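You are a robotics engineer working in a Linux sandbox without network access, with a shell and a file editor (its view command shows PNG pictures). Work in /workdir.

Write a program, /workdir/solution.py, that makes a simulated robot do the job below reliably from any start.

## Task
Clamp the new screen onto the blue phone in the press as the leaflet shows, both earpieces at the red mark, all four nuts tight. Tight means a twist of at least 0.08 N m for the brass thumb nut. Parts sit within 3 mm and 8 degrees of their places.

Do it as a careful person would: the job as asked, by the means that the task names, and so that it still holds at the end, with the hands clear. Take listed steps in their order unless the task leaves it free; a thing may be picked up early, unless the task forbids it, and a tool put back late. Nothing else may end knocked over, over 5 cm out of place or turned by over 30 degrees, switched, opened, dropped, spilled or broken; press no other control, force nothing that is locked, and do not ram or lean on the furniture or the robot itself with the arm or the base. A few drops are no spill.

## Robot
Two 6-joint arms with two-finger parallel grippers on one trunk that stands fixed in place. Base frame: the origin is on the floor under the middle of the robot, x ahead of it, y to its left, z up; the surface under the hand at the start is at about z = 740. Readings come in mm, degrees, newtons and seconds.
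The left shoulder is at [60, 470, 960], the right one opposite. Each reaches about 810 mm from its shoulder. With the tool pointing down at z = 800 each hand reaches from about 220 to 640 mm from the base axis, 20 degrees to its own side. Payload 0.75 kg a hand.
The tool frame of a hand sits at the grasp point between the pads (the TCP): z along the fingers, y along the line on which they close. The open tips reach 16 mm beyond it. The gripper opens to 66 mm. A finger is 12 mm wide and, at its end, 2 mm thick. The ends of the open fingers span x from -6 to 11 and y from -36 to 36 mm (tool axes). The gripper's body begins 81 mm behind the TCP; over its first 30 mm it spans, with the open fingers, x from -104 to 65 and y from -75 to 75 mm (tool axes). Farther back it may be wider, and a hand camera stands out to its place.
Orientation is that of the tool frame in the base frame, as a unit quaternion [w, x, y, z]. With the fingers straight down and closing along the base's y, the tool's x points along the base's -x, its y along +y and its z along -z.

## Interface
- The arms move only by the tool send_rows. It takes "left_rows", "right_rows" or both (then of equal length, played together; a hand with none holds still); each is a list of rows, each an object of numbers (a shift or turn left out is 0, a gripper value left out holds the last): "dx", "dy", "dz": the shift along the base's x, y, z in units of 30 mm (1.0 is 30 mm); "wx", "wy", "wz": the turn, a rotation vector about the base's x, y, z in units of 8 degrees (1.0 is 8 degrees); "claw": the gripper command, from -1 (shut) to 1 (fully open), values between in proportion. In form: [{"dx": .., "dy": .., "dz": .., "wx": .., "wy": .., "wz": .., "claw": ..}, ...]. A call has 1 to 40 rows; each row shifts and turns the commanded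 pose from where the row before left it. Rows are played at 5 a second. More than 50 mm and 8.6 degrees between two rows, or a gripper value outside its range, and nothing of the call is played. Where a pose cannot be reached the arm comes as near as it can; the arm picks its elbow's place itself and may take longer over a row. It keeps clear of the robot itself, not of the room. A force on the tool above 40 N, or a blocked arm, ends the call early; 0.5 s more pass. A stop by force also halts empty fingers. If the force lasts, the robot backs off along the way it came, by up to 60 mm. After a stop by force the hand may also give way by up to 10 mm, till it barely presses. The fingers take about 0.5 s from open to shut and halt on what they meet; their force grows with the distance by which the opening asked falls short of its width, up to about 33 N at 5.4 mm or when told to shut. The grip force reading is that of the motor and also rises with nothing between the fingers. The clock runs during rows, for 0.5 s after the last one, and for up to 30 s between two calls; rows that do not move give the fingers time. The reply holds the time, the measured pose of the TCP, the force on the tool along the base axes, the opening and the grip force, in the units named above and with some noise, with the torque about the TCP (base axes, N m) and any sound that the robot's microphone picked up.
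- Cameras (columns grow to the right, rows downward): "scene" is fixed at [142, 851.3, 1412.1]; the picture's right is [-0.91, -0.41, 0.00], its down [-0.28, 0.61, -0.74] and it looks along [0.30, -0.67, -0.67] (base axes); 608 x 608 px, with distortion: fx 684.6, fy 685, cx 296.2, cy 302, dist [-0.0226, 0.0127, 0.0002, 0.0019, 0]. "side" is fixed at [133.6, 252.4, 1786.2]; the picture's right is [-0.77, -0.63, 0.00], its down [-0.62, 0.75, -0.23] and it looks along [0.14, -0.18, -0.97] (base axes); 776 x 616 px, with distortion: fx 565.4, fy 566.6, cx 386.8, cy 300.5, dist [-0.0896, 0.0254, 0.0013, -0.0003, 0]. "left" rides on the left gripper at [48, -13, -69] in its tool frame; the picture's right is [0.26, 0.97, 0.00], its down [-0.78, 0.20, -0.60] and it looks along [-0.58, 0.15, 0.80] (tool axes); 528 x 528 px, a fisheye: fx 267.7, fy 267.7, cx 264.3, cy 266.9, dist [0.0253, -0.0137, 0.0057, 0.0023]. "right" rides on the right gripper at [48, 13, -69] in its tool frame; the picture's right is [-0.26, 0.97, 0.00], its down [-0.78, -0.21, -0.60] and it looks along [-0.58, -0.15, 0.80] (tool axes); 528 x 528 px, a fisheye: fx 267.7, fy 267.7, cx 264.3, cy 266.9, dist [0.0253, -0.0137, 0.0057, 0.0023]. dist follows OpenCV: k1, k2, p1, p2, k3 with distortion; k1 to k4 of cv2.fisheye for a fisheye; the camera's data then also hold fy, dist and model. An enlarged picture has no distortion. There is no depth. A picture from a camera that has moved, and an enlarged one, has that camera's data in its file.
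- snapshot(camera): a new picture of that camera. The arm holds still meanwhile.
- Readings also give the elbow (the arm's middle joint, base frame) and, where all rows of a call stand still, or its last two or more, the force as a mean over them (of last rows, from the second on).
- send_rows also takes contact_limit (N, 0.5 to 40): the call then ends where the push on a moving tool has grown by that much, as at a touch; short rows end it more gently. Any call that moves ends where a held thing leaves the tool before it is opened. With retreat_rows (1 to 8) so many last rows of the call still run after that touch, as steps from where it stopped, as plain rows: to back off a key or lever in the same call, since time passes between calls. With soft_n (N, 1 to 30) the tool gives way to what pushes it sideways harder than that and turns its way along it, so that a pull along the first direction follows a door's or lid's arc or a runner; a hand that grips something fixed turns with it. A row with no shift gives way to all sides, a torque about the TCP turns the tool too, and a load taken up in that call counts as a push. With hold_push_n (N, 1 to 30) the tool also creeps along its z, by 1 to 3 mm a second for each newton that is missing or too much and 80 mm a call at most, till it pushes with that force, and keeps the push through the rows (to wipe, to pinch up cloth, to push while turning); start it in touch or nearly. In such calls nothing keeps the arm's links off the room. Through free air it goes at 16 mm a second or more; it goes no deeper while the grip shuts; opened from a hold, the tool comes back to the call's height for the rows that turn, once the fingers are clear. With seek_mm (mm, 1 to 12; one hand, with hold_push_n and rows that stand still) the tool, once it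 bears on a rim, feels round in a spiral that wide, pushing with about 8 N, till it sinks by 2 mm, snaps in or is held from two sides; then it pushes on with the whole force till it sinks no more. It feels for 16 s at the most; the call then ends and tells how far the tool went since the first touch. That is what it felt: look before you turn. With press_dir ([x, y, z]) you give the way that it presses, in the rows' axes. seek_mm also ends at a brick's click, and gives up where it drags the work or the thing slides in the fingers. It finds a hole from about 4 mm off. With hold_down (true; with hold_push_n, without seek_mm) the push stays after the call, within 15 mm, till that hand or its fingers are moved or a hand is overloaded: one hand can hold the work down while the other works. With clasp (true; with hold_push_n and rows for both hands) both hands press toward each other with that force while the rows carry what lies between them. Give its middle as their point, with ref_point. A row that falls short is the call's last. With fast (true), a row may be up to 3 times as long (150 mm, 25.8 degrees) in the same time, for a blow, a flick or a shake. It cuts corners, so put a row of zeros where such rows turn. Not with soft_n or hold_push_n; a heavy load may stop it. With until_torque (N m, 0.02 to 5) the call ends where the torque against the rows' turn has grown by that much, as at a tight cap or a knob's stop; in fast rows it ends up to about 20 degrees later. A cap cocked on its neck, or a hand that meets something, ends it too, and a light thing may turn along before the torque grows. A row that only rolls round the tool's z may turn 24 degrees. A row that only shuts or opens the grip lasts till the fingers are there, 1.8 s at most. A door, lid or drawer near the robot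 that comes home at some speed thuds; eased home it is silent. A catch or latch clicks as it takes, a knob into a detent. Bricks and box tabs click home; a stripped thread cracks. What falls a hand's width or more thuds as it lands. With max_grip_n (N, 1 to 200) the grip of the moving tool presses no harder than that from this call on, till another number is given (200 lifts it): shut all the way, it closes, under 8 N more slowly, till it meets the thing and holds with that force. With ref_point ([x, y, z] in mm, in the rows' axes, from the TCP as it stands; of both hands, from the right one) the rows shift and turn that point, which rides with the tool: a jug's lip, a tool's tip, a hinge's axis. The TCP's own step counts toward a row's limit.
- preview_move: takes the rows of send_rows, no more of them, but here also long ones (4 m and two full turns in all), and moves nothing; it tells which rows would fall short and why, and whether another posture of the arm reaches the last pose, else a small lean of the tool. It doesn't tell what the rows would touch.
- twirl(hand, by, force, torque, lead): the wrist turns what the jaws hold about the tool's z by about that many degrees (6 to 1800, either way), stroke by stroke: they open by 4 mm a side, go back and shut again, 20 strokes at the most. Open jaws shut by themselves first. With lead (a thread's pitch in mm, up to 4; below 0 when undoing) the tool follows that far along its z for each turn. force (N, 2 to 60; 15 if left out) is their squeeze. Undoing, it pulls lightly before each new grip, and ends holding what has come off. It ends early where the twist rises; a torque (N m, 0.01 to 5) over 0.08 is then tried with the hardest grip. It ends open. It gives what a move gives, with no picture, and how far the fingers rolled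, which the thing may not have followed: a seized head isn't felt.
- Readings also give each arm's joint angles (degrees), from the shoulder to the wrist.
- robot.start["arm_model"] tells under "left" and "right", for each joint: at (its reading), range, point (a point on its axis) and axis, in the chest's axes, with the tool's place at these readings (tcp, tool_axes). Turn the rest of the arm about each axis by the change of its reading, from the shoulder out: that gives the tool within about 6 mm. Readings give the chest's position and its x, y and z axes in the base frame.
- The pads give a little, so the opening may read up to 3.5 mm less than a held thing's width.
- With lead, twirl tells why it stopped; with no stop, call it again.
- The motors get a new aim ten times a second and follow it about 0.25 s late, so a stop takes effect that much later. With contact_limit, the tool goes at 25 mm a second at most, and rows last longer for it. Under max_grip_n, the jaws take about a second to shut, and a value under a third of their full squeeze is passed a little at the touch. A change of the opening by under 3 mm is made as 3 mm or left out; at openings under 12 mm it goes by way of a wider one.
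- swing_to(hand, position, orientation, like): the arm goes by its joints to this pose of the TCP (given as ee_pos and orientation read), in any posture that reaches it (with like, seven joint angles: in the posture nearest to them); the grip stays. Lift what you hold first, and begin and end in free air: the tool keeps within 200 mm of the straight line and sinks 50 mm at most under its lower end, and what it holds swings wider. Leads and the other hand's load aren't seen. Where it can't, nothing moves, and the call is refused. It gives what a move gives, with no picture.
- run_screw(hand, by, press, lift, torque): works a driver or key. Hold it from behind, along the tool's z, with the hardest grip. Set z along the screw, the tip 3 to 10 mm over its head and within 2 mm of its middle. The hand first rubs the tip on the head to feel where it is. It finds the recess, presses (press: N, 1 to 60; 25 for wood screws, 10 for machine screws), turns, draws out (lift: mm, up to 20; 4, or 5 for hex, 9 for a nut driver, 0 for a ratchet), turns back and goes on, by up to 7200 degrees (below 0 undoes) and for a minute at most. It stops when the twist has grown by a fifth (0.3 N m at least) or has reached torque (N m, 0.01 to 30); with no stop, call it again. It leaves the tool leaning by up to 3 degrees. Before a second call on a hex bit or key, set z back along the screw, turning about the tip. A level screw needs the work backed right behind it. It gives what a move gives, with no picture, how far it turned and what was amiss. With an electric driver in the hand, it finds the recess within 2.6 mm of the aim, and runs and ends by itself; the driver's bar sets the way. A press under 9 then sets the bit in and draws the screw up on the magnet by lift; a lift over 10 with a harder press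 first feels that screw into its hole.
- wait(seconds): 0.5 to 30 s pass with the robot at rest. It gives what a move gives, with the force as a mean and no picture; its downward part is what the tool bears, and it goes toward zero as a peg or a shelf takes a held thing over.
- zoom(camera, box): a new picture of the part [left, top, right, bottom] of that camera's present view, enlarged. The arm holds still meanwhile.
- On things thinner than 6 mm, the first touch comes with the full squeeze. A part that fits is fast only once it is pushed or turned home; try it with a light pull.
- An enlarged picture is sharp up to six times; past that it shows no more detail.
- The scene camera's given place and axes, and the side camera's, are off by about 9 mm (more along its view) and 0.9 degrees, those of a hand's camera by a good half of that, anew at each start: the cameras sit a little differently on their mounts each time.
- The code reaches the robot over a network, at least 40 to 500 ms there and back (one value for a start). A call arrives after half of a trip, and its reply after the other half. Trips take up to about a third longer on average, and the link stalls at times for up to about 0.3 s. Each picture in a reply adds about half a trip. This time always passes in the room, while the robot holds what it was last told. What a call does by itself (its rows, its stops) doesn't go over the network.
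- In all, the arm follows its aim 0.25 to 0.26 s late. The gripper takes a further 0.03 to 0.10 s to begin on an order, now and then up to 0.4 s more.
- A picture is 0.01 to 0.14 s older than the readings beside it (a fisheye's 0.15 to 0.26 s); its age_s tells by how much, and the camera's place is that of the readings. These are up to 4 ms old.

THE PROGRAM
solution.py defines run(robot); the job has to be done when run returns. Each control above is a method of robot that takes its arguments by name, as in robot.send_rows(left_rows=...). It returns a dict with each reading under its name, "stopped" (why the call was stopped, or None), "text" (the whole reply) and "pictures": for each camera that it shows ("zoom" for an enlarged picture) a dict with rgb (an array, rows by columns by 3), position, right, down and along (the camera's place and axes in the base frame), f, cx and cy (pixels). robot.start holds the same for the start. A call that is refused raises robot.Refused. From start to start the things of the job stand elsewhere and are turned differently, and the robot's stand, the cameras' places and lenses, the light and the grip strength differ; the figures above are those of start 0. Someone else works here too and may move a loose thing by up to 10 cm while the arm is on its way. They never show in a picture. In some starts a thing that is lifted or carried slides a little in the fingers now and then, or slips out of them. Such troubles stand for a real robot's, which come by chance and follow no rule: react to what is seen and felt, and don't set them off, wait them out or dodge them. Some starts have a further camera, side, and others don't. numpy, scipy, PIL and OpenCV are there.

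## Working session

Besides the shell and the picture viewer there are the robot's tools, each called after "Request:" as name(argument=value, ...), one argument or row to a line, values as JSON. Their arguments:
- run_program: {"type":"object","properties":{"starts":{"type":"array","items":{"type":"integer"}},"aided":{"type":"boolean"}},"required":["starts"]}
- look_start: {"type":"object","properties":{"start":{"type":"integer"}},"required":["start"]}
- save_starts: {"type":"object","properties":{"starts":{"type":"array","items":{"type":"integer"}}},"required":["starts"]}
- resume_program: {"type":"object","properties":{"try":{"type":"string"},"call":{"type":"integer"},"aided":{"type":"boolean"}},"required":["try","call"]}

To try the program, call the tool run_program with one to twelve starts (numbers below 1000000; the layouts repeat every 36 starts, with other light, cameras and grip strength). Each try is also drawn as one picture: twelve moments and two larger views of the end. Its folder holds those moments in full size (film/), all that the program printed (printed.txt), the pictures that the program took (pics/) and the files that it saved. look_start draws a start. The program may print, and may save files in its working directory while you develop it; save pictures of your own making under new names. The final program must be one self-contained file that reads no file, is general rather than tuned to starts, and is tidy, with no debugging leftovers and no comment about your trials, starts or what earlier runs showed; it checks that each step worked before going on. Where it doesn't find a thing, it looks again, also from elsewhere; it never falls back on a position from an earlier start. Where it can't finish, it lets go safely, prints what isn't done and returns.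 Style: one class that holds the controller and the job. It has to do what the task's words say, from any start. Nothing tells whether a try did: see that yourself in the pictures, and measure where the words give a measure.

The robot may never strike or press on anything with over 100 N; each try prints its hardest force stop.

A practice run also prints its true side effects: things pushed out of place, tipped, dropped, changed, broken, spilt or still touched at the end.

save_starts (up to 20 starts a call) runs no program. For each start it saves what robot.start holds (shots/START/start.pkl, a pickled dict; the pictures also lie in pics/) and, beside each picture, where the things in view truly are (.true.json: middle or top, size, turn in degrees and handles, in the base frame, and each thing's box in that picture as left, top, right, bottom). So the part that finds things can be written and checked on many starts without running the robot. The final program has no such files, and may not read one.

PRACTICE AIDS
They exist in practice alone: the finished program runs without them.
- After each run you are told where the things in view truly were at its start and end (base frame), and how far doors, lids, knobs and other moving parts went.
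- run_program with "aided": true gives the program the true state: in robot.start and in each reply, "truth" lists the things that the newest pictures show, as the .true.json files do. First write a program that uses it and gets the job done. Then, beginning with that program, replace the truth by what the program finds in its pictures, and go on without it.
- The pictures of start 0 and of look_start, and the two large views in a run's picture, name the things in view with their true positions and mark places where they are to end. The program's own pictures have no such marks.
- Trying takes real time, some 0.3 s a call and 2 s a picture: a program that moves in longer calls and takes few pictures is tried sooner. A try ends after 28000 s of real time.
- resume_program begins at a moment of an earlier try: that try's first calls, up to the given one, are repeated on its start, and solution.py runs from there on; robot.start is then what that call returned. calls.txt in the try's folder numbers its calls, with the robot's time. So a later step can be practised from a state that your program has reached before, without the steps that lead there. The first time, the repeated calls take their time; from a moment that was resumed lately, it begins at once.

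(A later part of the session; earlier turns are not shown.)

```bash
cd /workdir; sed -n 360,425p src/a_head.py; cat src/g_job.py
```

```text
        found = []
        for yaw in range(0, 360, 15 if kind.symmetry or abs(rest[2, 2]) < 0.9 else 360):
            inside = shadow(kind.whole, level(*point, yaw) @ rest, eye, grid)
            around = cv2.dilate(inside, np.ones((9, 9))) - inside
            score = cv2.filter2D(patch, -1, inside / inside.sum() - around / around.sum())
            cell = np.unravel_index(score.argmax(), score.shape)
            found.append(Record(score=score[cell], pose=level(*grid[cell], yaw) @ rest, rest=rest))
        yield from sorted(found, key=lambda guess: -guess.score)[:3]


def search(pic, camera, kind, rest, step):
    """Poses at the height rest where outline and colours of a kind of thing show, the best first."""
    grid = level_grid(camera[:2, 3], rest + kind.height, 290, step)
    image, rim = top_view(pic, camera, grid), outline(kind.shape, shift(z=5000) @ DOWN)
    keep = np.flatnonzero(np.abs(rim.points[:, 2] - kind.height) < 1.5)
    keep = keep[::max(1, len(keep) // 50)]
    radius = np.linalg.norm(rim.points[keep, :2], axis=1).max()
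    margin = int(radius / step) + 2

    @cache
    def edges(tint, way):
        grey = image @ np.float32(tint)
        slope = np.dstack([cv2.Sobel(grey, -1, 0, 1), cv2.Sobel(grey, -1, 1, 0)]) / 4
        fall = -slope @ np.float32([np.cos(way * np.pi / 8), np.sin(way * np.pi / 8)])
        strength = np.clip((fall - 0.02) / 0.1, 0, 1) * (fall > 0.88 * np.linalg.norm(slope, axis=2))
        return np.pad(cv2.dilate(strength, np.ones((3, 3))), margin)

    def mean_at(maps, points, yaw):
        cells = np.rint(points[:, :2] @ turn(z=-yaw)[:2, :2] / step).astype(int) + margin
        return sum(part[i:i + len(grid), j:j + len(grid)] for part, (i, j) in zip(maps, cells)) / len(cells)

    patches = [(np.pad(np.float32(coloured(image, colour)), margin), points) for colour, points in kind.patches]
    yaws = np.arange(0, max(kind.symmetry, 1), np.degrees(1.5 * step / radius))
    best, best_yaw = np.zeros((2, *grid.shape[:2]), np.float32)
    for yaw in yaws:
        ways = np.rint((np.degrees(np.arctan2(rim.out[keep, 1], rim.out[keep, 0])) + yaw) / 22.5) % 16
        score = mean_at(map(edges, map(tuple, rim.tint[keep]), ways), rim.points[keep], yaw)
        for patch, points in patches:
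            score *= np.minimum(1, 1.4 * mean_at([patch] * len(points), points, yaw))
        best_yaw[score > best], best = yaw, np.maximum(best, score)
    return [(score, level(*grid[cell][:2], rest, best_yaw[cell]))
            for score, cell in peaks(cv2.GaussianBlur(best, (0, 0), 0.8), kind.count + 2, int(20 / step))]


# ---------------------------------------------------------------------- the robot

SIDE = {'left': -1, 'right': 1}
SHOULDER = {'left': np.array([60, 470, 960.0]), 'right': np.array([60, -470, 960.0])}
MOUNT = {'left': shift(47.8, -12.7, -69.05) @ turn(-31.12, -23.97, 72.44),
         'right': shift(47.8, 12.7, -69.05) @ turn(-25.67, -33.37, 100.83)}
BEAM_FRONT, BEAM_TOP = 174.0, 852.0
UPPER_ARM, FOREARM, HAND = np.array([59.55, 0, 300]), 300.0, 199.8
LOWEST = np.array([-120, -60, 27, -120, 12, -171.0])
HIGHEST = np.array([120, 70, 170, 120, 122, 171.0])
FRICTION = np.array([0.24, 0.2, 0.15, 0.2, 0.2, 0.25])
GIVE = np.array([0.69, 0.3, 0.28, 1.2, 1.2, 0]) * 180 / np.pi / 1000
JOINT_SETS = sorted(np.array(list(product((False, True), repeat=6))[1:]), key=lambda free: free @ [5, 4, 6, 1, 1, 1])
POSTURE = np.array([1, 1, 0.5, 1.5, 1, 0.5])
DOWN = turn(y=180)
SIGHT = unit(np.array([-0.1, 0, 1]))
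TIP = 16.0
TIPS = shift(3.25, 0, TIP)
WIDEST = 66.0
WRIST = layers((box(-104, 65, -30, 30), -135), (disc(60), -HAND))
LEANS = range(-42, 43, 7)
STROKE, BIG_STEP, SMALL_STEP = 160.0, 15, 4
    # ------------------------------------------------------------------ the job

    def aim_at(self, hand, slot):
        """Where a slot is as seen from close by, so that the arm's errors cancel."""
        others, pic = self.load(self.press.pose) + [hand.held] * bool(hand.held), self.look(hand)
        near, far = (self.measure(hand, pic, PRESS.shape, self.press.pose, [error, error, 1.5, 0.5, 0.5, error / 3],
                                  others, error) for error in (4, 9))
        seen = far if far.share > near.share + 0.15 else near
        if seen.share < 0.35:
            raise Trouble('the press is not where it was')
        self.note_press(seen.place)
        return level(*seen.place[:3, 3], heading(seen.place)) @ slot

    def insert(self, hand, slot):
        """Put the held thing into its slot in the press, and see that it stays there."""
        thing, kind = hand.held, hand.held.kind
        entry = (PEG_TOP if kind is STOP else STOP.height + 12 if kind in FLATS else POST_TOP) - slot[2, 3]
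        self.travel(hand, self.press.pose @ shift(z=entry + 14) @ slot @ inv(hand.hold), still=2)
        self.check_hold(hand, 4)
        goal = self.aim_at(hand, slot)
        if self.clearance(thing, self.press.pose @ shift(z=self.overhang(hand)) @ slot, inv(hand.hold)) < -1:
            raise Trouble(f'the {kind.name} sits askew in the fingers')
        if kind in FLATS:
            self.lay_in(hand, goal)
        else:
            self.slip_on(hand, goal, entry)
        self.let_go(hand)
        if not self.sits_in(hand, thing, slot, goal):
            raise Trouble(f'the {kind.name} is not in its place')

    def sits_in(self, hand, thing, slot, goal):
        """Tell whether a thing is seen in a slot, which lies at goal as this camera sees it; if so, note it."""
        before, thing.pose = thing.pose, goal
        seated = (self.locate(hand, thing) and thing.pose[2, 3] < goal[2, 3] + 3
                  and apart(thing.pose, goal) < (2.5 if thing.kind in FLATS else 5))
        thing.pose, thing.slot = (self.press.pose @ slot, slot) if seated else (before, None)
        return seated

    def fit_in(self, hand, thing, grip, slot):
        self.pick(hand, thing, grip)
        self.insert(hand, slot)

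    def lay_aside(self, hand, thing, grip, goal):
        fallen = tumbled(thing.kind, thing.pose)
        self.pick(hand, thing, grip)
        tool = goal @ (grip.laid if fallen else inv(hand.hold))
        self.set_down(hand, shift(z=TABLE - min(underside(thing.kind, tool @ hand.hold), (tool @ TIPS)[2, 3])) @ tool)
        thing.pose = goal
        if fallen:
            self.find_again(thing, goal)

    def nudge(self, hand, thing, grip, slot):
        """Push a flat part off the stops with one of the open fingers, and give it room to drop between them."""
        self.straddle(hand, thing, grip)
        goal, start = self.aim_at(hand, slot), self.tool(hand)
        across = -carry(inv(goal), thing.pose[:3, 3])[1]
        pushes = across + 11 * np.sign(across), across - 2 * np.sign(across)
        self.go(hand, *(shift(*push * goal[:3, 1]) @ start for push in pushes), speed=3, touching=True)
        self.let_go(hand)
        if not self.sits_in(hand, thing, slot, goal):
            raise Trouble(f'the {thing.kind.name} is not in its place')

    def get_clear(self, hand):
        """Put back what the hand still holds, or else just let go."""
        self.relax(hand)
        if hand.held and self.opening(hand) > hand.held.kind.width - 4:
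            self.set_down(hand, shift(z=2) @ hand.origin)
        else:
            self.let_go(hand)

    def recover(self, hand, thing):
        """Get clear after trouble, and find the press and the thing again."""
        held = hand.held
        self.get_clear(hand)
        last_seen = self.tool(hand) if held else thing.pose
        self.set_jaws(hand, WIDEST)
        self.find_press(hand)
        if thing is self.press:
            return
        if thing.slot is not None and self.sits_in(hand, thing, thing.slot, self.aim_at(hand, thing.slot)):
            return
        found = self.find_again(thing, last_seen)
        for slot in self.free_slots(found.kind):
            miss = twist(inv(self.press.pose @ slot) @ found.pose) / [2.5, 2.5, 3, 3, 3, 4]
            if np.abs(miss[:2]).max() < 5 and tilt(found.pose) < 30 if found.kind is NUT else np.abs(miss).max() < 1:
                self.find_press(hand)
                self.sits_in(hand, found, slot, self.aim_at(hand, slot))
                return

    def attempt(self, step, hand, thing, *arguments):
        """Take a step in which a hand works on a thing; tell whether it has worked."""
        try:
            step(hand, thing, *arguments)
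            return True
        except Trouble as trouble:
            print(f'{trouble}; looking again')
        try:
            self.recover(hand, thing)
        except Trouble as trouble:
            print(f'{trouble}; looking again')
            self.recover(hand, thing)
        return False

    def make(self, move):
        hand, grip = move.way
        if not self.attempt(move.step, hand, move.thing, grip, move.goal):
            self.failures[move.thing.kind.name, hand, grip.style] += 1

    def fit_all(self, kind):
        """Get all things of a kind into the press."""
        for _ in range(10 * kind.count):
            if all(thing.slot is not None for thing in self.all_of(kind)):
                return
            self.make(self.plan(kind))
        raise Trouble(f'the {kind.name} cannot be fitted')

    def tighten(self, hand, nut, grip):
        self.straddle(hand, nut, grip)
        self.run_down(hand, nut)
        self.relax(hand)
        self.let_go(hand)
        nut.slot = level(*nut.slot[:2, 3], THREAD_END)
        nut.pose = self.press.pose @ nut.slot

    def loose_nuts(self):
        return [nut for nut in self.all_of(NUT) if nut.slot[2, 3] > THREAD_END]

    def tighten_all(self):
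        for attempt in range(10):
            self.fit_all(NUT)
            if not self.loose_nuts():
                return
            nut = self.loose_nuts()[attempt % len(self.loose_nuts())]
            costs = self.holds(nut, nut.pose, self.upright(NUT))
            if costs:
                hand, grip = min(costs, key=costs.get)
                self.attempt(self.tighten, hand, nut, grip)
        raise Trouble('not all nuts are tight')

    def tug(self, hand, press, pull):
        self.straddle(hand, pull.thing, pull.grip)
        self.grasp(hand, pull.thing.kind)
        self.pull(hand, pull.path)
        self.let_go(hand)
        self.find_press(hand)

    def shift_press(self, handles, badness):
        """Pull the press by these handles till its place is good enough, clearing its way first."""
        for _ in range(16):
            pulls = self.plan_pulls(handles, badness)
            if not pulls:
                return
            area = np.any([footprint(PRESS, pose, 15) for pull in pulls for pose in pull.path[1:]], axis=0)
            moves = self.moves_out_of(area)
            if moves:
                self.make(min(moves, key=lambda move: move.cost))
            else:
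                self.attempt(self.tug, pulls[0].hand, self.press, pulls[0])

    def prepare(self):
        """Calibrate both arms on the press, find the parts, and bring the press within reach."""
        for hand in self.hands:
            self.sync(hand)
        for hand in reversed(self.hands):
            self.call_on(hand)
            self.study_press(hand, 6)
        self.find_parts()
        self.shift_press([self.press], self.awkwardness)
        for hand in self.hands if apart(self.press.pose, self.stands[0]) > 80 else ():
            self.call_on(hand)
            self.study_press(hand, 3)

    def steps(self):
        return [('finding the press and the parts', self.prepare),
                *((f'fitting the {kind.name}' + 's' * (kind.count > 1), partial(self.fit_all, kind))
                  for kind in (STOP, *FLATS, BAR, NUT)),
                ('tightening the nuts', self.tighten_all),
                ('putting the press back', lambda: self.shift_press(self.all_of(BAR), self.displacement))]

    def work(self):
        steps = self.steps()
        try:
            while steps:
                steps[0][1]()
                steps.pop(0)
            print('The screen is clamped onto the phone, and all four nuts are tight.')
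        except (Trouble, self.robot.Refused) as trouble:
            print(f"Stopped because {trouble}. Not done: {', '.join(name for name, _ in steps)}.")
        for hand in self.hands:
            with suppress(Trouble, self.robot.Refused):
                if hand.held or self.tool(hand)[2, 3] < PRESS_TOP + POST_TOP + TIP + 10:
                    self.get_clear(hand)
                self.park(hand)


def run(robot):
    ScreenJob(robot).work()
```

```bash
cd /workdir; cat src/f_handle.py
```

```text
    # ------------------------------------------------------------------ handling

    def neighbours(self, thing, pose):
        """The things that may hide a part of one at this pose."""
        return [other for other in [self.press, *self.things] if other is not thing
                and apart(other.pose, pose) < (45 if other.kind.rests and thing.kind.rests else 110)]

    def picture_of(self, hand, kind, pose, margin):
        if kind is STOP or kind is NUT:
            return self.close_up(hand, carry(pose, kind.points), margin)
        return self.look(hand)

    def locate(self, hand, thing, error=5.0):
        """Look for a thing near where it is believed to lie; tell whether it is there."""
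        kind, pic = thing.kind, self.picture_of(hand, thing.kind, thing.pose, 10 + 2 * error)
        on_table = underside(kind, thing.pose) < TABLE + 0.01
        loose = [1, 0.4, 0.4] if tilt(thing.pose) < 0.01 else [2, 2, 2] if on_table else [6, 6, 6]
        seen = self.measure(hand, pic, shape_at(kind, thing.pose), thing.pose, [error, error, *loose, error],
                            self.neighbours(thing, thing.pose), error)
        if seen.share < (0.35 if kind is PRESS else 0.5):
            return False
        thing.pose = seen.place if tilt(seen.place) > 3 else level(*seen.place[:3, 3], heading(seen.place))
        return True

    def held_at(self, hand):
        return self.tool(hand) @ hand.hold

    def check_hold(self, hand, error=2.0):
        """Measure how the held thing sits in the fingers."""
        kind, guess = hand.held.kind, self.held_at(hand)
        pic, fits = self.picture_of(hand, kind, guess, 30), {}
        for doubt in error, 1, 9:
            lean = 0.7 if kind is NUT and doubt < 9 else 1.5 * doubt
            spread = [doubt, 1.5, doubt, 1, lean, 1] if kind in FLATS else [doubt, doubt, doubt, lean, lean, doubt]
            seen = self.measure(hand, pic, shape_at(kind, hand.held.pose), guess, spread, span=1.5 * doubt)
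            fits[seen] = seen.share - 0.02 * doubt
            if doubt == error and seen.share > 0.75:
                break
        seen = max(fits, key=fits.get)
        if seen.share < (0.25 if kind is PLATE else 0.5) or self.opening(hand) < kind.width - 4:
            raise Trouble(f'the {kind.name} has slipped')
        hand.hold = hand.mount @ seen.pose
        hand.held.pose = self.held_at(hand)

    def straddle(self, hand, thing, grip):
        """Find a thing from close above, and bring the open fingers down round it."""
        kind = thing.kind
        self.call_on(hand)
        self.set_jaws(hand, WIDEST)
        self.travel(hand, shift(z=40) @ thing.pose @ grip.pose, still=2)
        if not self.locate(hand, thing):
            raise Trouble(f'the {kind.name} is not where it was')
        if kind.width + 14 < WIDEST:
            self.set_jaws(hand, kind.width + 14)
        goal = thing.pose @ grip.pose
        above = shift(z=kind.height + 4 - grip.tips) @ goal
        self.go(hand, above)
        self.settle(hand, above @ TIPS, TIPS, across=1.5, up=3, yaw=1.5, lean=1.5, tries=5)
        if np.linalg.norm(gap(self.tool(hand), above)[:3]) > 12:
            raise Trouble(f'the {hand.side} hand does not get down to the {kind.name}')
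        self.go(hand, goal, speed=10)
        self.settle(hand, goal @ TIPS, TIPS, across=1.0, up=1.2, yaw=0.8, tries=6)
        if kind.height - grip.tips < 4:
            self.lower(hand, TIPS, 2.5)

    def grasp(self, hand, kind):
        self.shut_jaws(hand, 14 if kind in (GREEN_PAD, BEZEL, SCREEN, YELLOW_PAD) else 200)
        if not -4 < self.opening(hand) - kind.width < (5 if kind is STOP else 2):
            raise Trouble(f'the fingers have missed the {kind.name}')

    def pick(self, hand, thing, grip):
        self.straddle(hand, thing, grip)
        self.grasp(hand, thing.kind)
        hand.held, hand.origin = thing, self.tool(hand)
        hold = inv(hand.origin @ TIPS) @ thing.pose
        hand.hold = TIPS @ turn(*np.degrees(hold[1, 2] * np.cross([0, 1, 0], hold[:3, 2]))) @ hold
        self.go(hand, shift(z=35) @ hand.origin, speed=10, still=2)
        self.check_hold(hand, 3)

    def steer(self, hand, *poses, speed=4):
        """Move the held thing through these poses, also where it touches."""
        self.go(hand, *(pose @ inv(hand.hold) for pose in poses), speed=speed, touching=True)

    def let_go(self, hand):
        """Open the fingers a little, and rise straight up."""
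        self.set_jaws(hand, self.opening(hand) + 10)
        hand.held = None
        self.go(hand, self.within_reach(hand, shift(z=50) @ self.tool(hand)), speed=15, still=2)

    def set_down(self, hand, tool):
        """Leave the held thing where the tool is at this pose; it comes to rest between the fingers."""
        self.travel(hand, shift(z=20) @ tool)
        self.go(hand, tool, speed=5, touching=True)
        self.relax(hand)
        self.set_jaws(hand, self.opening(hand) + 5)
        self.play(hand, [{}] * 6)
        self.let_go(hand)

    def overhang(self, hand):
        """How far the fingertips reach below the held thing."""
        return max(0.0, -(inv(hand.hold) @ TIPS)[2, 3])

    def height(self, hand, slot):
        return self.held_at(hand)[2, 3] - slot[2, 3]

    def wiggle(self, hand, radius, sink=0.0):
        """Let the aim of the held thing circle and sink."""
        arc = np.linspace(0, 4 * np.pi, 13)
        swell = radius * np.sin(arc / 4)
        path = np.c_[swell * np.cos(arc), swell * np.sin(arc), -sink * arc / arc[-1]]
        self.ease(hand, hand.hold, *np.diff(path, axis=0), speed=5)

    def slip_on(self, hand, slot, entry):
        """Lower the held thing over the pegs or posts whose tips stand entry above its slot."""
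        sunk, loose = max(entry - 4, 1.9), 1 if hand.held.kind is NUT else 2
        for attempt in range(8):
            above = shift(*0.2 * attempt * np.array([np.cos(2.4 * attempt), np.sin(2.4 * attempt)]), entry + 3.5) @ slot
            self.go(hand, shift(z=8) @ above @ inv(hand.hold), above @ inv(hand.hold), speed=6)
            self.settle(hand, above, hand.hold, 0.6, 1.5, 0.5 if hand.held.kind.symmetry else 9)
            self.lower(hand, hand.hold, self.height(hand, slot) - entry + min(8, entry + 1))
            if self.height(hand, slot) > sunk:
                self.ease(hand, hand.hold, (*gap(self.held_at(hand), slot)[:2], 0))
                self.wiggle(hand, 2 + loose / 2, 2)
            if self.height(hand, slot) < sunk:
                self.wiggle(hand, 1, self.height(hand, slot) + loose)
            self.check_hold(hand)
            held = self.held_at(hand)
            if self.height(hand, slot) < sunk and apart(held, slot) < 4 and tilt(held) < 4.5 * loose:
                return
        raise Trouble(f'the {hand.held.kind.name} does not go on')

    def dip(self, hand, slot, rim):
        """Dip one long edge of the held part between the stops, slide it to them, lower it and level it."""
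        inward, side = np.sign(carry(inv(slot), SHOULDER[hand.side])[:2])
        edge, first, bottom = shift(y=29 * side), min(4, rim), rim - self.overhang(hand)

        def dipped(y, depth, roll):
            return slot @ shift(0.3 * inward, side * y, rim - depth) @ turn(x=-side * roll) @ inv(edge)

        self.go(hand, *(dipped(19, depth, 12) @ inv(hand.hold) for depth in (-20, -6)), speed=8)
        self.settle(hand, dipped(19, -6, 12) @ edge, hand.hold @ edge, 0.8, 2, 0.5)
        self.steer(hand, dipped(19, first, 12), *(dipped(30.5, first, roll) for roll in (12, 8, 5)))
        self.settle(hand, dipped(30, first, 5) @ edge, hand.hold @ edge, 0.5, 1.5, 0.5, tries=8)
        depth = np.clip(bottom, first, 12)
        self.lower(hand, hand.hold, depth - first)
        self.steer(hand, dipped(29.5, depth, 0), dipped(29, bottom + 0.5, 0), speed=3)

    def lay_in(self, hand, slot):
        """Lay the held part between the stops; where an end stays on top of them, try again farther from it."""
        rim = self.press.pose[2, 3] + STOP.height - slot[2, 3]
        for _ in range(3):
            self.dip(hand, slot, rim)
            for _ in range(3):
                self.check_hold(hand)
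                corners = carry(inv(slot) @ self.held_at(hand), layers((rect(60, 27), 0)))
                if corners[:, 2].max() < max(1.2, min(rim - 2, self.overhang(hand) + 5)):
                    return
                away = -unit(corners[:, 2] @ np.sign(corners[:, :2]))
                self.ease(hand, hand.hold, (*gap(self.held_at(hand), slot @ shift(*2 * away))[:2], 0))
                self.wiggle(hand, 2.5, 1)
            self.check_hold(hand)
            self.steer(hand, shift(z=rim + 8) @ self.held_at(hand))
            slot = slot @ shift(*1.2 * away)
        raise Trouble(f'the {hand.held.kind.name} does not go between the stops')

    def wound(self, hand):
        """How far the wrist is rolled clockwise."""
        return SIDE[hand.side] * hand.aim[5]

    def spin(self, hand, nut):
        """Give a gripped nut that is still far from its seat a whole stroke at once, leaning on it lightly."""
        left = nut.slot[2, 3] - THREAD_END - PITCH * STROKE / 180
        self.lower(hand, TIPS, 2)
        try:
            self.roll(hand, STROKE - self.wound(hand), until_torque=0.05)
        except Trouble:
            left = PITCH
        nut.slot = level(*nut.slot[:2, 3], THREAD_END + left)

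    def knurl(self, hand, nut):
        """The angle at which the teeth of the gripped nut stand in the fingers."""
        pic = self.picture_of(hand, NUT, nut.pose, 15)
        seen = self.measure(hand, pic, NUT.shape, nut.pose, [2, 2, 1, 0.5, 0.5, 1], span=2)
        centred = inv(hand.mount) @ shift(*(hand.mount @ seen.pose)[:3, 3]) @ DOWN
        rings = [layers((disc(radius, count=360), NUT.height)) for radius in (10.3, 11.3, 11.6, 11.9)]
        colours = sample(pic['image'], project(pic, carry(centred, rings)))
        notches = np.linalg.norm(colours[1:] - colours[0], axis=2).sum(0)
        return np.angle(np.fft.rfft(notches)[TEETH], deg=True) / TEETH

    def wrench(self, hand, nut, friction):
        """Turn the gripped nut in steps; it is tight once it resists and stays behind the hardest grip."""
        twists, step, angle = [], SMALL_STEP, self.knurl(hand, nut)
        while self.wound(hand) < STROKE - 8 and self.opening(hand) > NUT.width - 2.5:
            felt = self.roll(hand, step, still=1) - friction
            before, angle = angle, self.knurl(hand, nut)
            behind = (before - angle) % (360 / TEETH)
            twists = twists + [felt] if step == SMALL_STEP and abs(behind - step) < 1.8 else []
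            step = SMALL_STEP if abs(wrap(behind, 360 / TEETH)) > 1.8 or felt > 1.5 * TIGHT else BIG_STEP
            if len(twists) >= 3 and np.mean(twists[-3:]) > TIGHT:
                return True
        return False

    def centre(self, hand, nut, across):
        """Bring the tool's axis onto that of the straddled nut."""
        foot = self.tool(hand) @ shift(z=TIP + 3)
        self.settle(hand, shift(*gap(foot, nut.pose)[:3]) @ foot, shift(z=TIP + 3), across, 1.5, 5, 2, 4)

    def run_down(self, hand, nut):
        """Screw the straddled nut down till it is tight; the back strokes show the wrist's own friction."""
        friction = []
        for _ in range(12):
            self.set_jaws(hand, NUT.width + 24)
            self.centre(hand, nut, 3)
            friction.append(self.roll(hand, -STROKE - self.wound(hand)))
            if not self.locate(hand, nut, 3):
                raise Trouble('the nut is not on its post')
            self.centre(hand, nut, 0.8)
            self.grasp(hand, NUT)
            if nut.slot[2, 3] > THREAD_END + 1.3 * PITCH:
                self.spin(hand, nut)
            elif self.wrench(hand, nut, np.median(friction)) and nut.pose[2, 3] < PRESS_TOP + THREAD_END + 3.5:
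                return
            self.relax(hand)
        raise Trouble('the nut does not get tight')

    def pull(self, hand, path):
        """Drag the gripped press along a path, with a limited force that slants upward to ease the friction."""
        start, slack, done = self.tool(hand), hand.slack.copy(), 0
        tools, last = [pose @ inv(path[0]) @ start for pose in path], len(path) - 1
        step = gap(start, tools[-1])[:3] / last
        force, limit = 5 * unit(step[:2]), 14
        try:
            for ahead in range(2 * last + 10):
                goal = tools[int(np.clip(min(done + 1.6, 1 + ahead / 2), 1, last))]
                miss = gap(self.tool(hand), goal)
                force += 0.2 * miss[:2]
                force *= min(1, limit / np.linalg.norm(force))
                lift = 0.85 * np.linalg.norm(force) + miss[2]
                hand.slack = slack + GIVE * (np.r_[force, lift] @ self.rates(hand, TIPS)[:3])
                self.go(hand, goal, speed=10, touching=True)
                limit = np.clip(limit + (27 - np.linalg.norm(self.now[hand.side + '_force'])) / 2, 2, 14)
                done = gap(start, self.tool(hand))[:3] @ step / (step @ step)
                if done > last - 0.4:
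                    break
        finally:
            hand.slack = slack
            nearest = int(np.clip(done + 0.5, 0, last))
            self.stands.append(shift(*gap(tools[nearest], self.tool(hand))[:2]) @ path[nearest])
        self.go(hand, shift(z=start[2, 3] - self.tool(hand)[2, 3]) @ self.tool(hand), speed=10, touching=True)
```

```bash
cd /workdir; cat src/b_control.py; cat dev/map.py; cat dev/plansim.py
```

```text
class ScreenJob:
    """Controls the two arms and does the job."""

    def __init__(self, robot):
        self.robot = robot
        self.now = robot.start
        self.hands = [Record(side=side, aim=None, slack=np.zeros(6), friction=FRICTION.copy(), offsets=np.zeros(6),
                             mount=MOUNT[side], lens=None, cast=None, held=None, hold=None, origin=None)
                      for side in SIDE]
        self.things = []
        self.trays = []
        self.bare = np.zeros(GRID.shape[:2], bool)
        self.press = Record(kind=PRESS, pose=level(0, 0, PRESS_TOP))
        self.stands = []
        self.sightings = []
        self.failures = Counter()

    # ------------------------------------------------------------------ moving

    def joints(self, hand):
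        """The true joint angles, from the readings of the joints and of the tool."""
        coarse = np.array(self.now[hand.side + '_joint angles'])[[0, 1, 3, 4, 5, 6]]
        read = shift(*self.now[hand.side + '_ee_pos'])
        read[:3, :3] = Rotation.from_quat(np.roll(self.now[hand.side + '_orientation'], -1)).as_matrix()
        pose, rates = chain(hand.side, coarse)
        finer = np.linalg.lstsq(np.vstack([rates, 1.2 * np.eye(6)]), np.r_[gap(pose, read), np.zeros(6)], rcond=None)
        return coarse + finer[0] + hand.offsets

    def tool(self, hand):
        return chain(hand.side, self.joints(hand))[0]

    def opening(self, hand):
        return self.now[hand.side + '_width']

    def reaches(self, hand, pose, spare=0.0):
        """Whether a pose lies within the joints' ranges and keeps the hand off the robot's cross beam."""
        joints = joints_for(hand.side, pose) - hand.offsets
        if (joints < LOWEST + spare).any() or (joints > HIGHEST - spare / 4).any():
            return False
        if pose[0, 3] > BEAM_FRONT + 220:
            return True
        x, _, z = carry(chain(hand.side, joints)[0], np.vstack([hand_points(WIDEST), WRIST])).T
        return not ((x < BEAM_FRONT + spare) & (z < BEAM_TOP + spare)).any()

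    @staticmethod
    def aim_for(hand, joints, ways=0.0, urge=0.0):
        """The aim that carries the arm at these joint angles, and moves each joint its way against friction."""
        upper, fore = np.sin(np.radians([joints[1] + 11, joints[1] + joints[2]]))
        sag = np.array([0, -0.62 * (upper + fore), -0.55 * fore, 0, 0, 0])
        return joints - hand.offsets + sag + hand.slack + (hand.friction + 0.55 * np.abs(sag) + urge) * ways

    def sync(self, hand):
        """Tell the arm its aim outright, in free air: rows only shift it, and it drifts under load."""
        aim = self.aim_for(hand, self.joints(hand)) if hand.aim is None else hand.aim
        pose = chain(hand.side, aim)[0]
        try:
            self.now = self.robot.swing_to(
                hand=hand.side, position=pose[:3, 3].tolist(), like=np.insert(aim, 2, 0).tolist(),
                orientation=np.roll(Rotation.from_matrix(pose[:3, :3]).as_quat(), 1).tolist())
        except self.robot.Refused:
            pass
        hand.aim = aim

    def play(self, hand, rows, **options):
        for first in range(0, len(rows), 40):
            self.now = self.robot.send_rows(**{hand.side + '_rows': rows[first:first + 40]}, **options)
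            if self.now['stopped']:
                hand.aim = self.joints(hand) - hand.offsets
                raise Trouble(f"the {hand.side} arm was stopped: {self.now['stopped']}")

    def rows_to(self, hand, aim, speed):
        """Rows that take the wrist straight to a new aim."""
        start, end = chain(hand.side, hand.aim)[0], chain(hand.side, aim)[0]
        swing = np.degrees(np.arccos(min(1, start[:3, 2] @ end[:3, 2])))
        count = 1 + int(max(np.linalg.norm(end[:3, 3] - start[:3, 3]) / speed, swing / 8))
        while True:
            poses = [start]
            for share in np.arange(1, count) / count:
                axis = unit(start[:3, 2] + share * (end[:3, 2] - start[:3, 2]))
                wrist = (1 - share) * carry(start, [0, 0, -HAND]) + share * carry(end, [0, 0, -HAND])
                joints = joints_for(hand.side, shift(*wrist + HAND * axis) @ pointing(axis))
                joints[5] = hand.aim[5] + share * (aim[5] - hand.aim[5])
                poses.append(chain(hand.side, joints)[0])
            steps = np.array([gap(a, b) for a, b in zip(poses, poses[1:] + [end])])
            excess = (np.linalg.norm(steps.reshape(-1, 2, 3), axis=2) / [48, 8.4]).max()
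            if excess <= 1:
                break
            count = max(count + 1, int(count * excess))
            if count > 200:
                raise Trouble(f'the {hand.side} arm finds no smooth way')
        hand.aim = aim
        return [dict(zip(('dx', 'dy', 'dz', 'wx', 'wy', 'wz'), (step / [30, 30, 30, 8, 8, 8]).tolist()))
                for step in steps]

    def drive(self, hand, waypoints, speed, free=True, still=0, urge=0.0):
        """Move through joint angles. A joint that is not free keeps its aim, so that friction holds it."""
        rows, last = [], self.joints(hand)
        for joints in waypoints:
            for stage in (joints,) if rows else (last, joints):
                aim = self.aim_for(hand, stage, np.clip((joints - last) / 0.03, -1, 1), urge)
                rows += self.rows_to(hand, np.where(free, aim, hand.aim), speed)
            last = joints
        self.play(hand, rows + [{}] * still)

    def go(self, hand, *poses, speed=25, still=0, touching=False):
        """Move through poses; from a move in free air, learn how far each joint falls short."""
        if not all(self.reaches(hand, pose, -4) for pose in poses):
            raise Trouble(f'the {hand.side} arm does not reach')
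        waypoints = [self.joints(hand)] + [joints_for(hand.side, pose) for pose in poses]
        self.drive(hand, waypoints[1:], speed, still=still)
        step, short = waypoints[-1] - waypoints[-2], waypoints[-1] - self.joints(hand)
        if not touching and np.abs(short).max() < 4:
            short = (np.abs(step) > 0.8) * np.clip(short, -0.7, 0.7)
            hand.slack += 0.2 * short
            hand.friction += 0.1 * short * np.sign(step)

    def rates(self, hand, point):
        """How fast each joint shifts and turns the frame point on the tool."""
        pose, rates = chain(hand.side, self.joints(hand))
        rates[:3] += np.radians(np.cross(rates[3:].T, pose[:3, :3] @ point[:3, 3])).T
        return rates

    def settle(self, hand, goal, point, across=1.0, up=1.5, yaw=0.8, lean=1.2, tries=12):
        """Bring the frame point on the tool within these limits of goal, by as few joints as will do."""
        limits, urge = np.array([across, across, up, lean, lean, yaw]), np.zeros(6)
        for _ in range(tries):
            joints, rates = self.joints(hand), self.rates(hand, point) / limits[:, None]
            miss = gap(self.tool(hand) @ point, goal) / limits
            if np.abs(miss).max() < 1:
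                return
            for free in JOINT_SETS:
                step = np.zeros(6)
                step[free] = np.linalg.lstsq(rates[:, free], miss, rcond=None)[0]
                if np.abs(miss - rates @ step).max() < 0.7:
                    break
            self.drive(hand, [joints + step], 10, free, urge=urge)
            stuck = (self.joints(hand) - joints) * np.sign(step) < 0.4 * np.abs(step)
            urge = np.where(free, (urge + 0.1) * stuck, urge)

    def ease(self, hand, point, *steps, speed=3):
        """Shift the aim of the frame point on the tool step by step, with shoulder and wrist alone.

        The arm is soft, so that what a step cannot go becomes a light push.
        """
        rates, rows = self.rates(hand, point), []
        for step in steps:
            change = np.zeros(6)
            change[[1, 3, 4, 5]] = np.linalg.solve(rates[np.ix_([0, 1, 2, 5], [1, 3, 4, 5])], np.r_[step, 0])
            rows += self.rows_to(hand, hand.aim + change, speed)
        self.play(hand, rows)

    def lower(self, hand, point, depth):
        """Go straight down from rest, with shoulder and wrist alone."""
        step = np.zeros(6)
        step[[1, 3, 4]] = np.linalg.solve(self.rates(hand, point)[:3, [1, 3, 4]], [0, 0, -depth])
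        self.drive(hand, [self.joints(hand) + step], 3, np.abs(step) > 0.15)

    def roll(self, hand, angle, still=0, **options):
        """Turn the tool about its own axis, clockwise as seen from above; return the twist against it."""
        count, axis = int(abs(angle) / 23) + 1, chain(hand.side, hand.aim)[0][:3, 2]
        hand.aim = hand.aim + [0, 0, 0, 0, 0, SIDE[hand.side] * angle]
        row = dict(zip(('wx', 'wy', 'wz'), (axis * angle / count / 8).tolist()))
        self.play(hand, [row] * count + [{}] * still, **options)
        return -np.sign(angle) * axis @ self.now[hand.side + '_moment']

    def relax(self, hand):
        """Stop pushing."""
        self.drive(hand, [self.joints(hand)], 25)

    def travel(self, hand, pose, still=0):
        """Go up, across above everything on the table, and down to a pose."""
        def raised(low):
            return shift(z=max(0, height - low[2, 3])) @ low

        self.sync(hand)
        here = self.tool(hand)
        height = PRESS_TOP + POST_TOP + TIP + 22
        if hand.held:
            height += 15 + 60 * np.sin(np.radians(max(tilt(here @ DOWN), tilt(pose @ DOWN))))
        route = [self.within_reach(hand, raised(here)), self.within_reach(hand, raised(pose)), pose]
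        self.go(hand, *route, speed=25 if hand.held else 40, still=still)

    def within_reach(self, hand, pose):
        """The pose, leaned away from the shoulder about the TCP as far as the arm needs."""
        out = unit((pose[:3, 3] - SHOULDER[hand.side]) * [1, 1, 0])
        for lean in range(0, 61, 2):
            leaned = pose.copy()
            leaned[:3, :3] = turn(*lean * np.cross(out, [0, 0, 1]))[:3, :3] @ pose[:3, :3]
            if self.reaches(hand, leaned):
                return leaned
        return pose

    def park(self, hand):
        home = shift(280, -400 * SIDE[hand.side], 960) @ DOWN
        if apart(self.tool(hand), home) > 30:
            self.travel(hand, home)

    def call_on(self, hand):
        """Get the other hand out of the way."""
        self.park(self.hands[hand is self.hands[0]])

    def set_jaws(self, hand, opening):
        self.play(hand, [{'claw': min(1.0, 2 * opening / WIDEST - 1)}] * 2)

    def shut_jaws(self, hand, force):
        self.play(hand, [{'claw': -1.0}] * 3, max_grip_n=force)

import sys;sys.path.insert(0,'/workdir/dev')
from aid import *
COL={'press':(60,60,60),'corner stop':(0,140,255),'clamp bar':(0,0,200),'thumb nut':(0,200,220),'green pad':(0,160,0),'phone':(220,100,0),'bezel':(255,255,255),'screen':(0,0,0),'yellow pad':(0,230,255),'pressure plate':(190,190,190),'tray':(140,170,190)}
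def draw(j,title='',extra=()):
    k=0.6;im=np.zeros((int(800*k),int(1200*k),3),np.uint8)
    t=j.table();im[:]=cv2.resize(np.where(t[::-1,::-1,None],(150,150,150),(90,70,70)).astype(np.uint8),im.shape[1::-1],interpolation=0)
    px=lambda p:np.int32(np.c_[600-p[:,1],800-p[:,0]]*k*16)
    for s in SHOULDER.values(): cv2.circle(im,tuple(int(v) for v in px(s[None])[0]),int(570*k*16),(255,0,255),1,cv2.LINE_AA,4)
    for t in [*j.trays,j.press,*j.things]:
        for b in t.kind.shape:
            if b.opaque: cv2.fillConvexPoly(im,cv2.convexHull(px(carry(t.pose,b.points))),COL[t.kind.name],cv2.LINE_AA,4)
        if t.kind in(PHONE,SCREEN,PRESS): cv2.circle(im,tuple(int(v) for v in px(carry(t.pose,[[54+24*(t.kind is PRESS),0,0]]))[0]),50,(0,0,255),-1,cv2.LINE_AA,4)
    for kind,pose in extra: cv2.polylines(im,[cv2.convexHull(px(carry(pose,kind.shape[0].points)))],True,(0,255,0),1,cv2.LINE_AA,4)
    cv2.putText(im,title,(5,20),0,0.6,(255,255,255),2);return im
def offline(path):
    j=ScreenJob(Record(start={}));load(j,path);return j
if __name__=='__main__':
    cv2.imwrite('/tmp/a.png',np.hstack([draw(offline('/workdir/runs/'+p),p) for p in sys.argv[1:]]))
"""Planner-only runs on real and on made-up layouts."""
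import sys,glob,time;sys.path.insert(0,'/workdir/dev')
from map import *
RUNS=['045_start0','045_start2']+[f'049_start{k}' for k in (1,3,4,5,6,8,9,10,11,12,13,16)]
class Sim(ScreenJob):
    def make(s,m):
        m.slot=None if m.step.__name__=='lay_aside' else m.goal
        g=m.way[1];s.log.append(f"{m.thing.kind.name.split()[-1][:4]}{m.way[0].side[0].upper()}{m.cost:.0f}"+('' if m.slot is not None else '>')+(f'/{g.lean:.0f}' if getattr(g,'lean',0)>20 else ''))
        s.worst=max(s.worst,m.cost)
        m.thing.slot=m.slot;m.thing.pose=s.press.pose@m.slot if m.slot is not None else shift(*s.rng.normal(0,1.5,2))@m.goal
    def attempt(s,step,hand,thing,*a):
        if thing is s.press:
            P=a[0].path[-1];P=level(*P[:2,3]+s.rng.normal(0,4,2),PRESS_TOP,heading(P)+s.rng.normal(0,2.5));s.stands.append(P);s.press.pose=P
            for t in s.things:
                if t.slot is not None: t.pose=P@t.slot
            s.log.append(f'PULL{hand.side[0]}({P[0,3]:.0f},{P[1,3]:.0f},{heading(P):.0f})')
        else: thing.slot=level(*thing.slot[:2,3],THREAD_END);thing.pose=s.press.pose@thing.slot
def layout(n):
    rng=np.random.default_rng(n);r=RUNS[n%len(RUNS)]
    j=Sim(Record(start={}));load(j,min(glob.glob(f'/workdir/runs/{r}/c*.pkl'),key=lambda f:int(f.split('/c')[-1][:-4])))
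    j.rng=rng;j.log=[];j.worst=0;j.failures=Counter();j.stands=j.stands[:1]
    j.bare|=covered([j.press,*j.trays,*j.things],15)
    if n<len(RUNS): return j
    front=GRID[np.argmax(j.table()[:,120]),0,0];P=j.press.pose
    c=np.array([rng.uniform(415,572),rng.uniform(-45,115)]);d=np.rint((c-P[:2,3])/CELL).astype(int)
    j.bare=np.roll(j.bare,d,(0,1));front+=d[0]*CELL
    j.bare[GRID[...,0]<185]=False
    j.press.pose=j.stands[0]=level(*c,PRESS_TOP,rng.uniform(-10,10)+180*(rng.random()<.15))
    while True:
        j.trays=[];flats=[]
        for s,ks in((1,FLATS[:3]),(-1,FLATS[3:])):
            T=level(c[0]+rng.uniform(25,95),c[1]+s*rng.uniform(205,275),RAIL_TOP,rng.uniform(-16,16))
            for k,y in zip(ks,(86,0,-86)):
                p=T@shift(y=y);flats.append(Record(kind=k,pose=p,slot=None));j.trays.append(Record(kind=TRAY,pose=p))
        if not (covered(j.trays)&covered([j.press],6)).any(): break
    j.things=flats;j.bare|=covered([j.press,*j.trays],20);tab=j.table()
    for k,(y0,y1) in[(BAR,(-420,110))]*2+[(STOP,(-90,380))]*4+[(NUT,(-400,0))]*4:
        while True:
            t=Record(kind=k,pose=level(rng.uniform(max(front,200)+20,c[0]+10),c[1]+rng.uniform(y0,y1),TABLE,rng.uniform(-180,180)),slot=None)
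            if tab[footprint(k,t.pose,5)].all() and not (footprint(k,t.pose,22)&covered([j.press,*j.trays,*j.things])).any(): break
        j.things.append(t)
    return j
def one(n):
    j=layout(n);t=time.process_time();P=j.press.pose;res='ok';im=draw(j,str(n))
    try:
        j.shift_press([j.press],j.awkwardness)
        for _,s in j.steps()[1:]: s()
    except Trouble as e: res='FAIL '+str(e)
    cv2.imwrite(f'/tmp/sim{n}.png',np.hstack([im,draw(j)]))
    d=apart(j.press.pose,j.stands[0])
    return f"{n} {res} ({P[0,3]:.0f},{P[1,3]:.0f},{heading(P):.0f}) moves {len(j.log)} worst {j.worst:.0f} back {d:.0f} cpu {time.process_time()-t:.0f}: "+' '.join(l for l in j.log if 'v' in sys.argv or 'PULL' in l or '>' in l or '/' in l)
if __name__=='__main__':
    from multiprocessing import Pool
    N=[]
    for a in sys.argv[1].split(','): N+=range(int(a.split('-')[0]),int(a.split('-')[-1])+1)
    with Pool(2) as p:
        for r in p.imap(one,N): print(r,flush=True)
```

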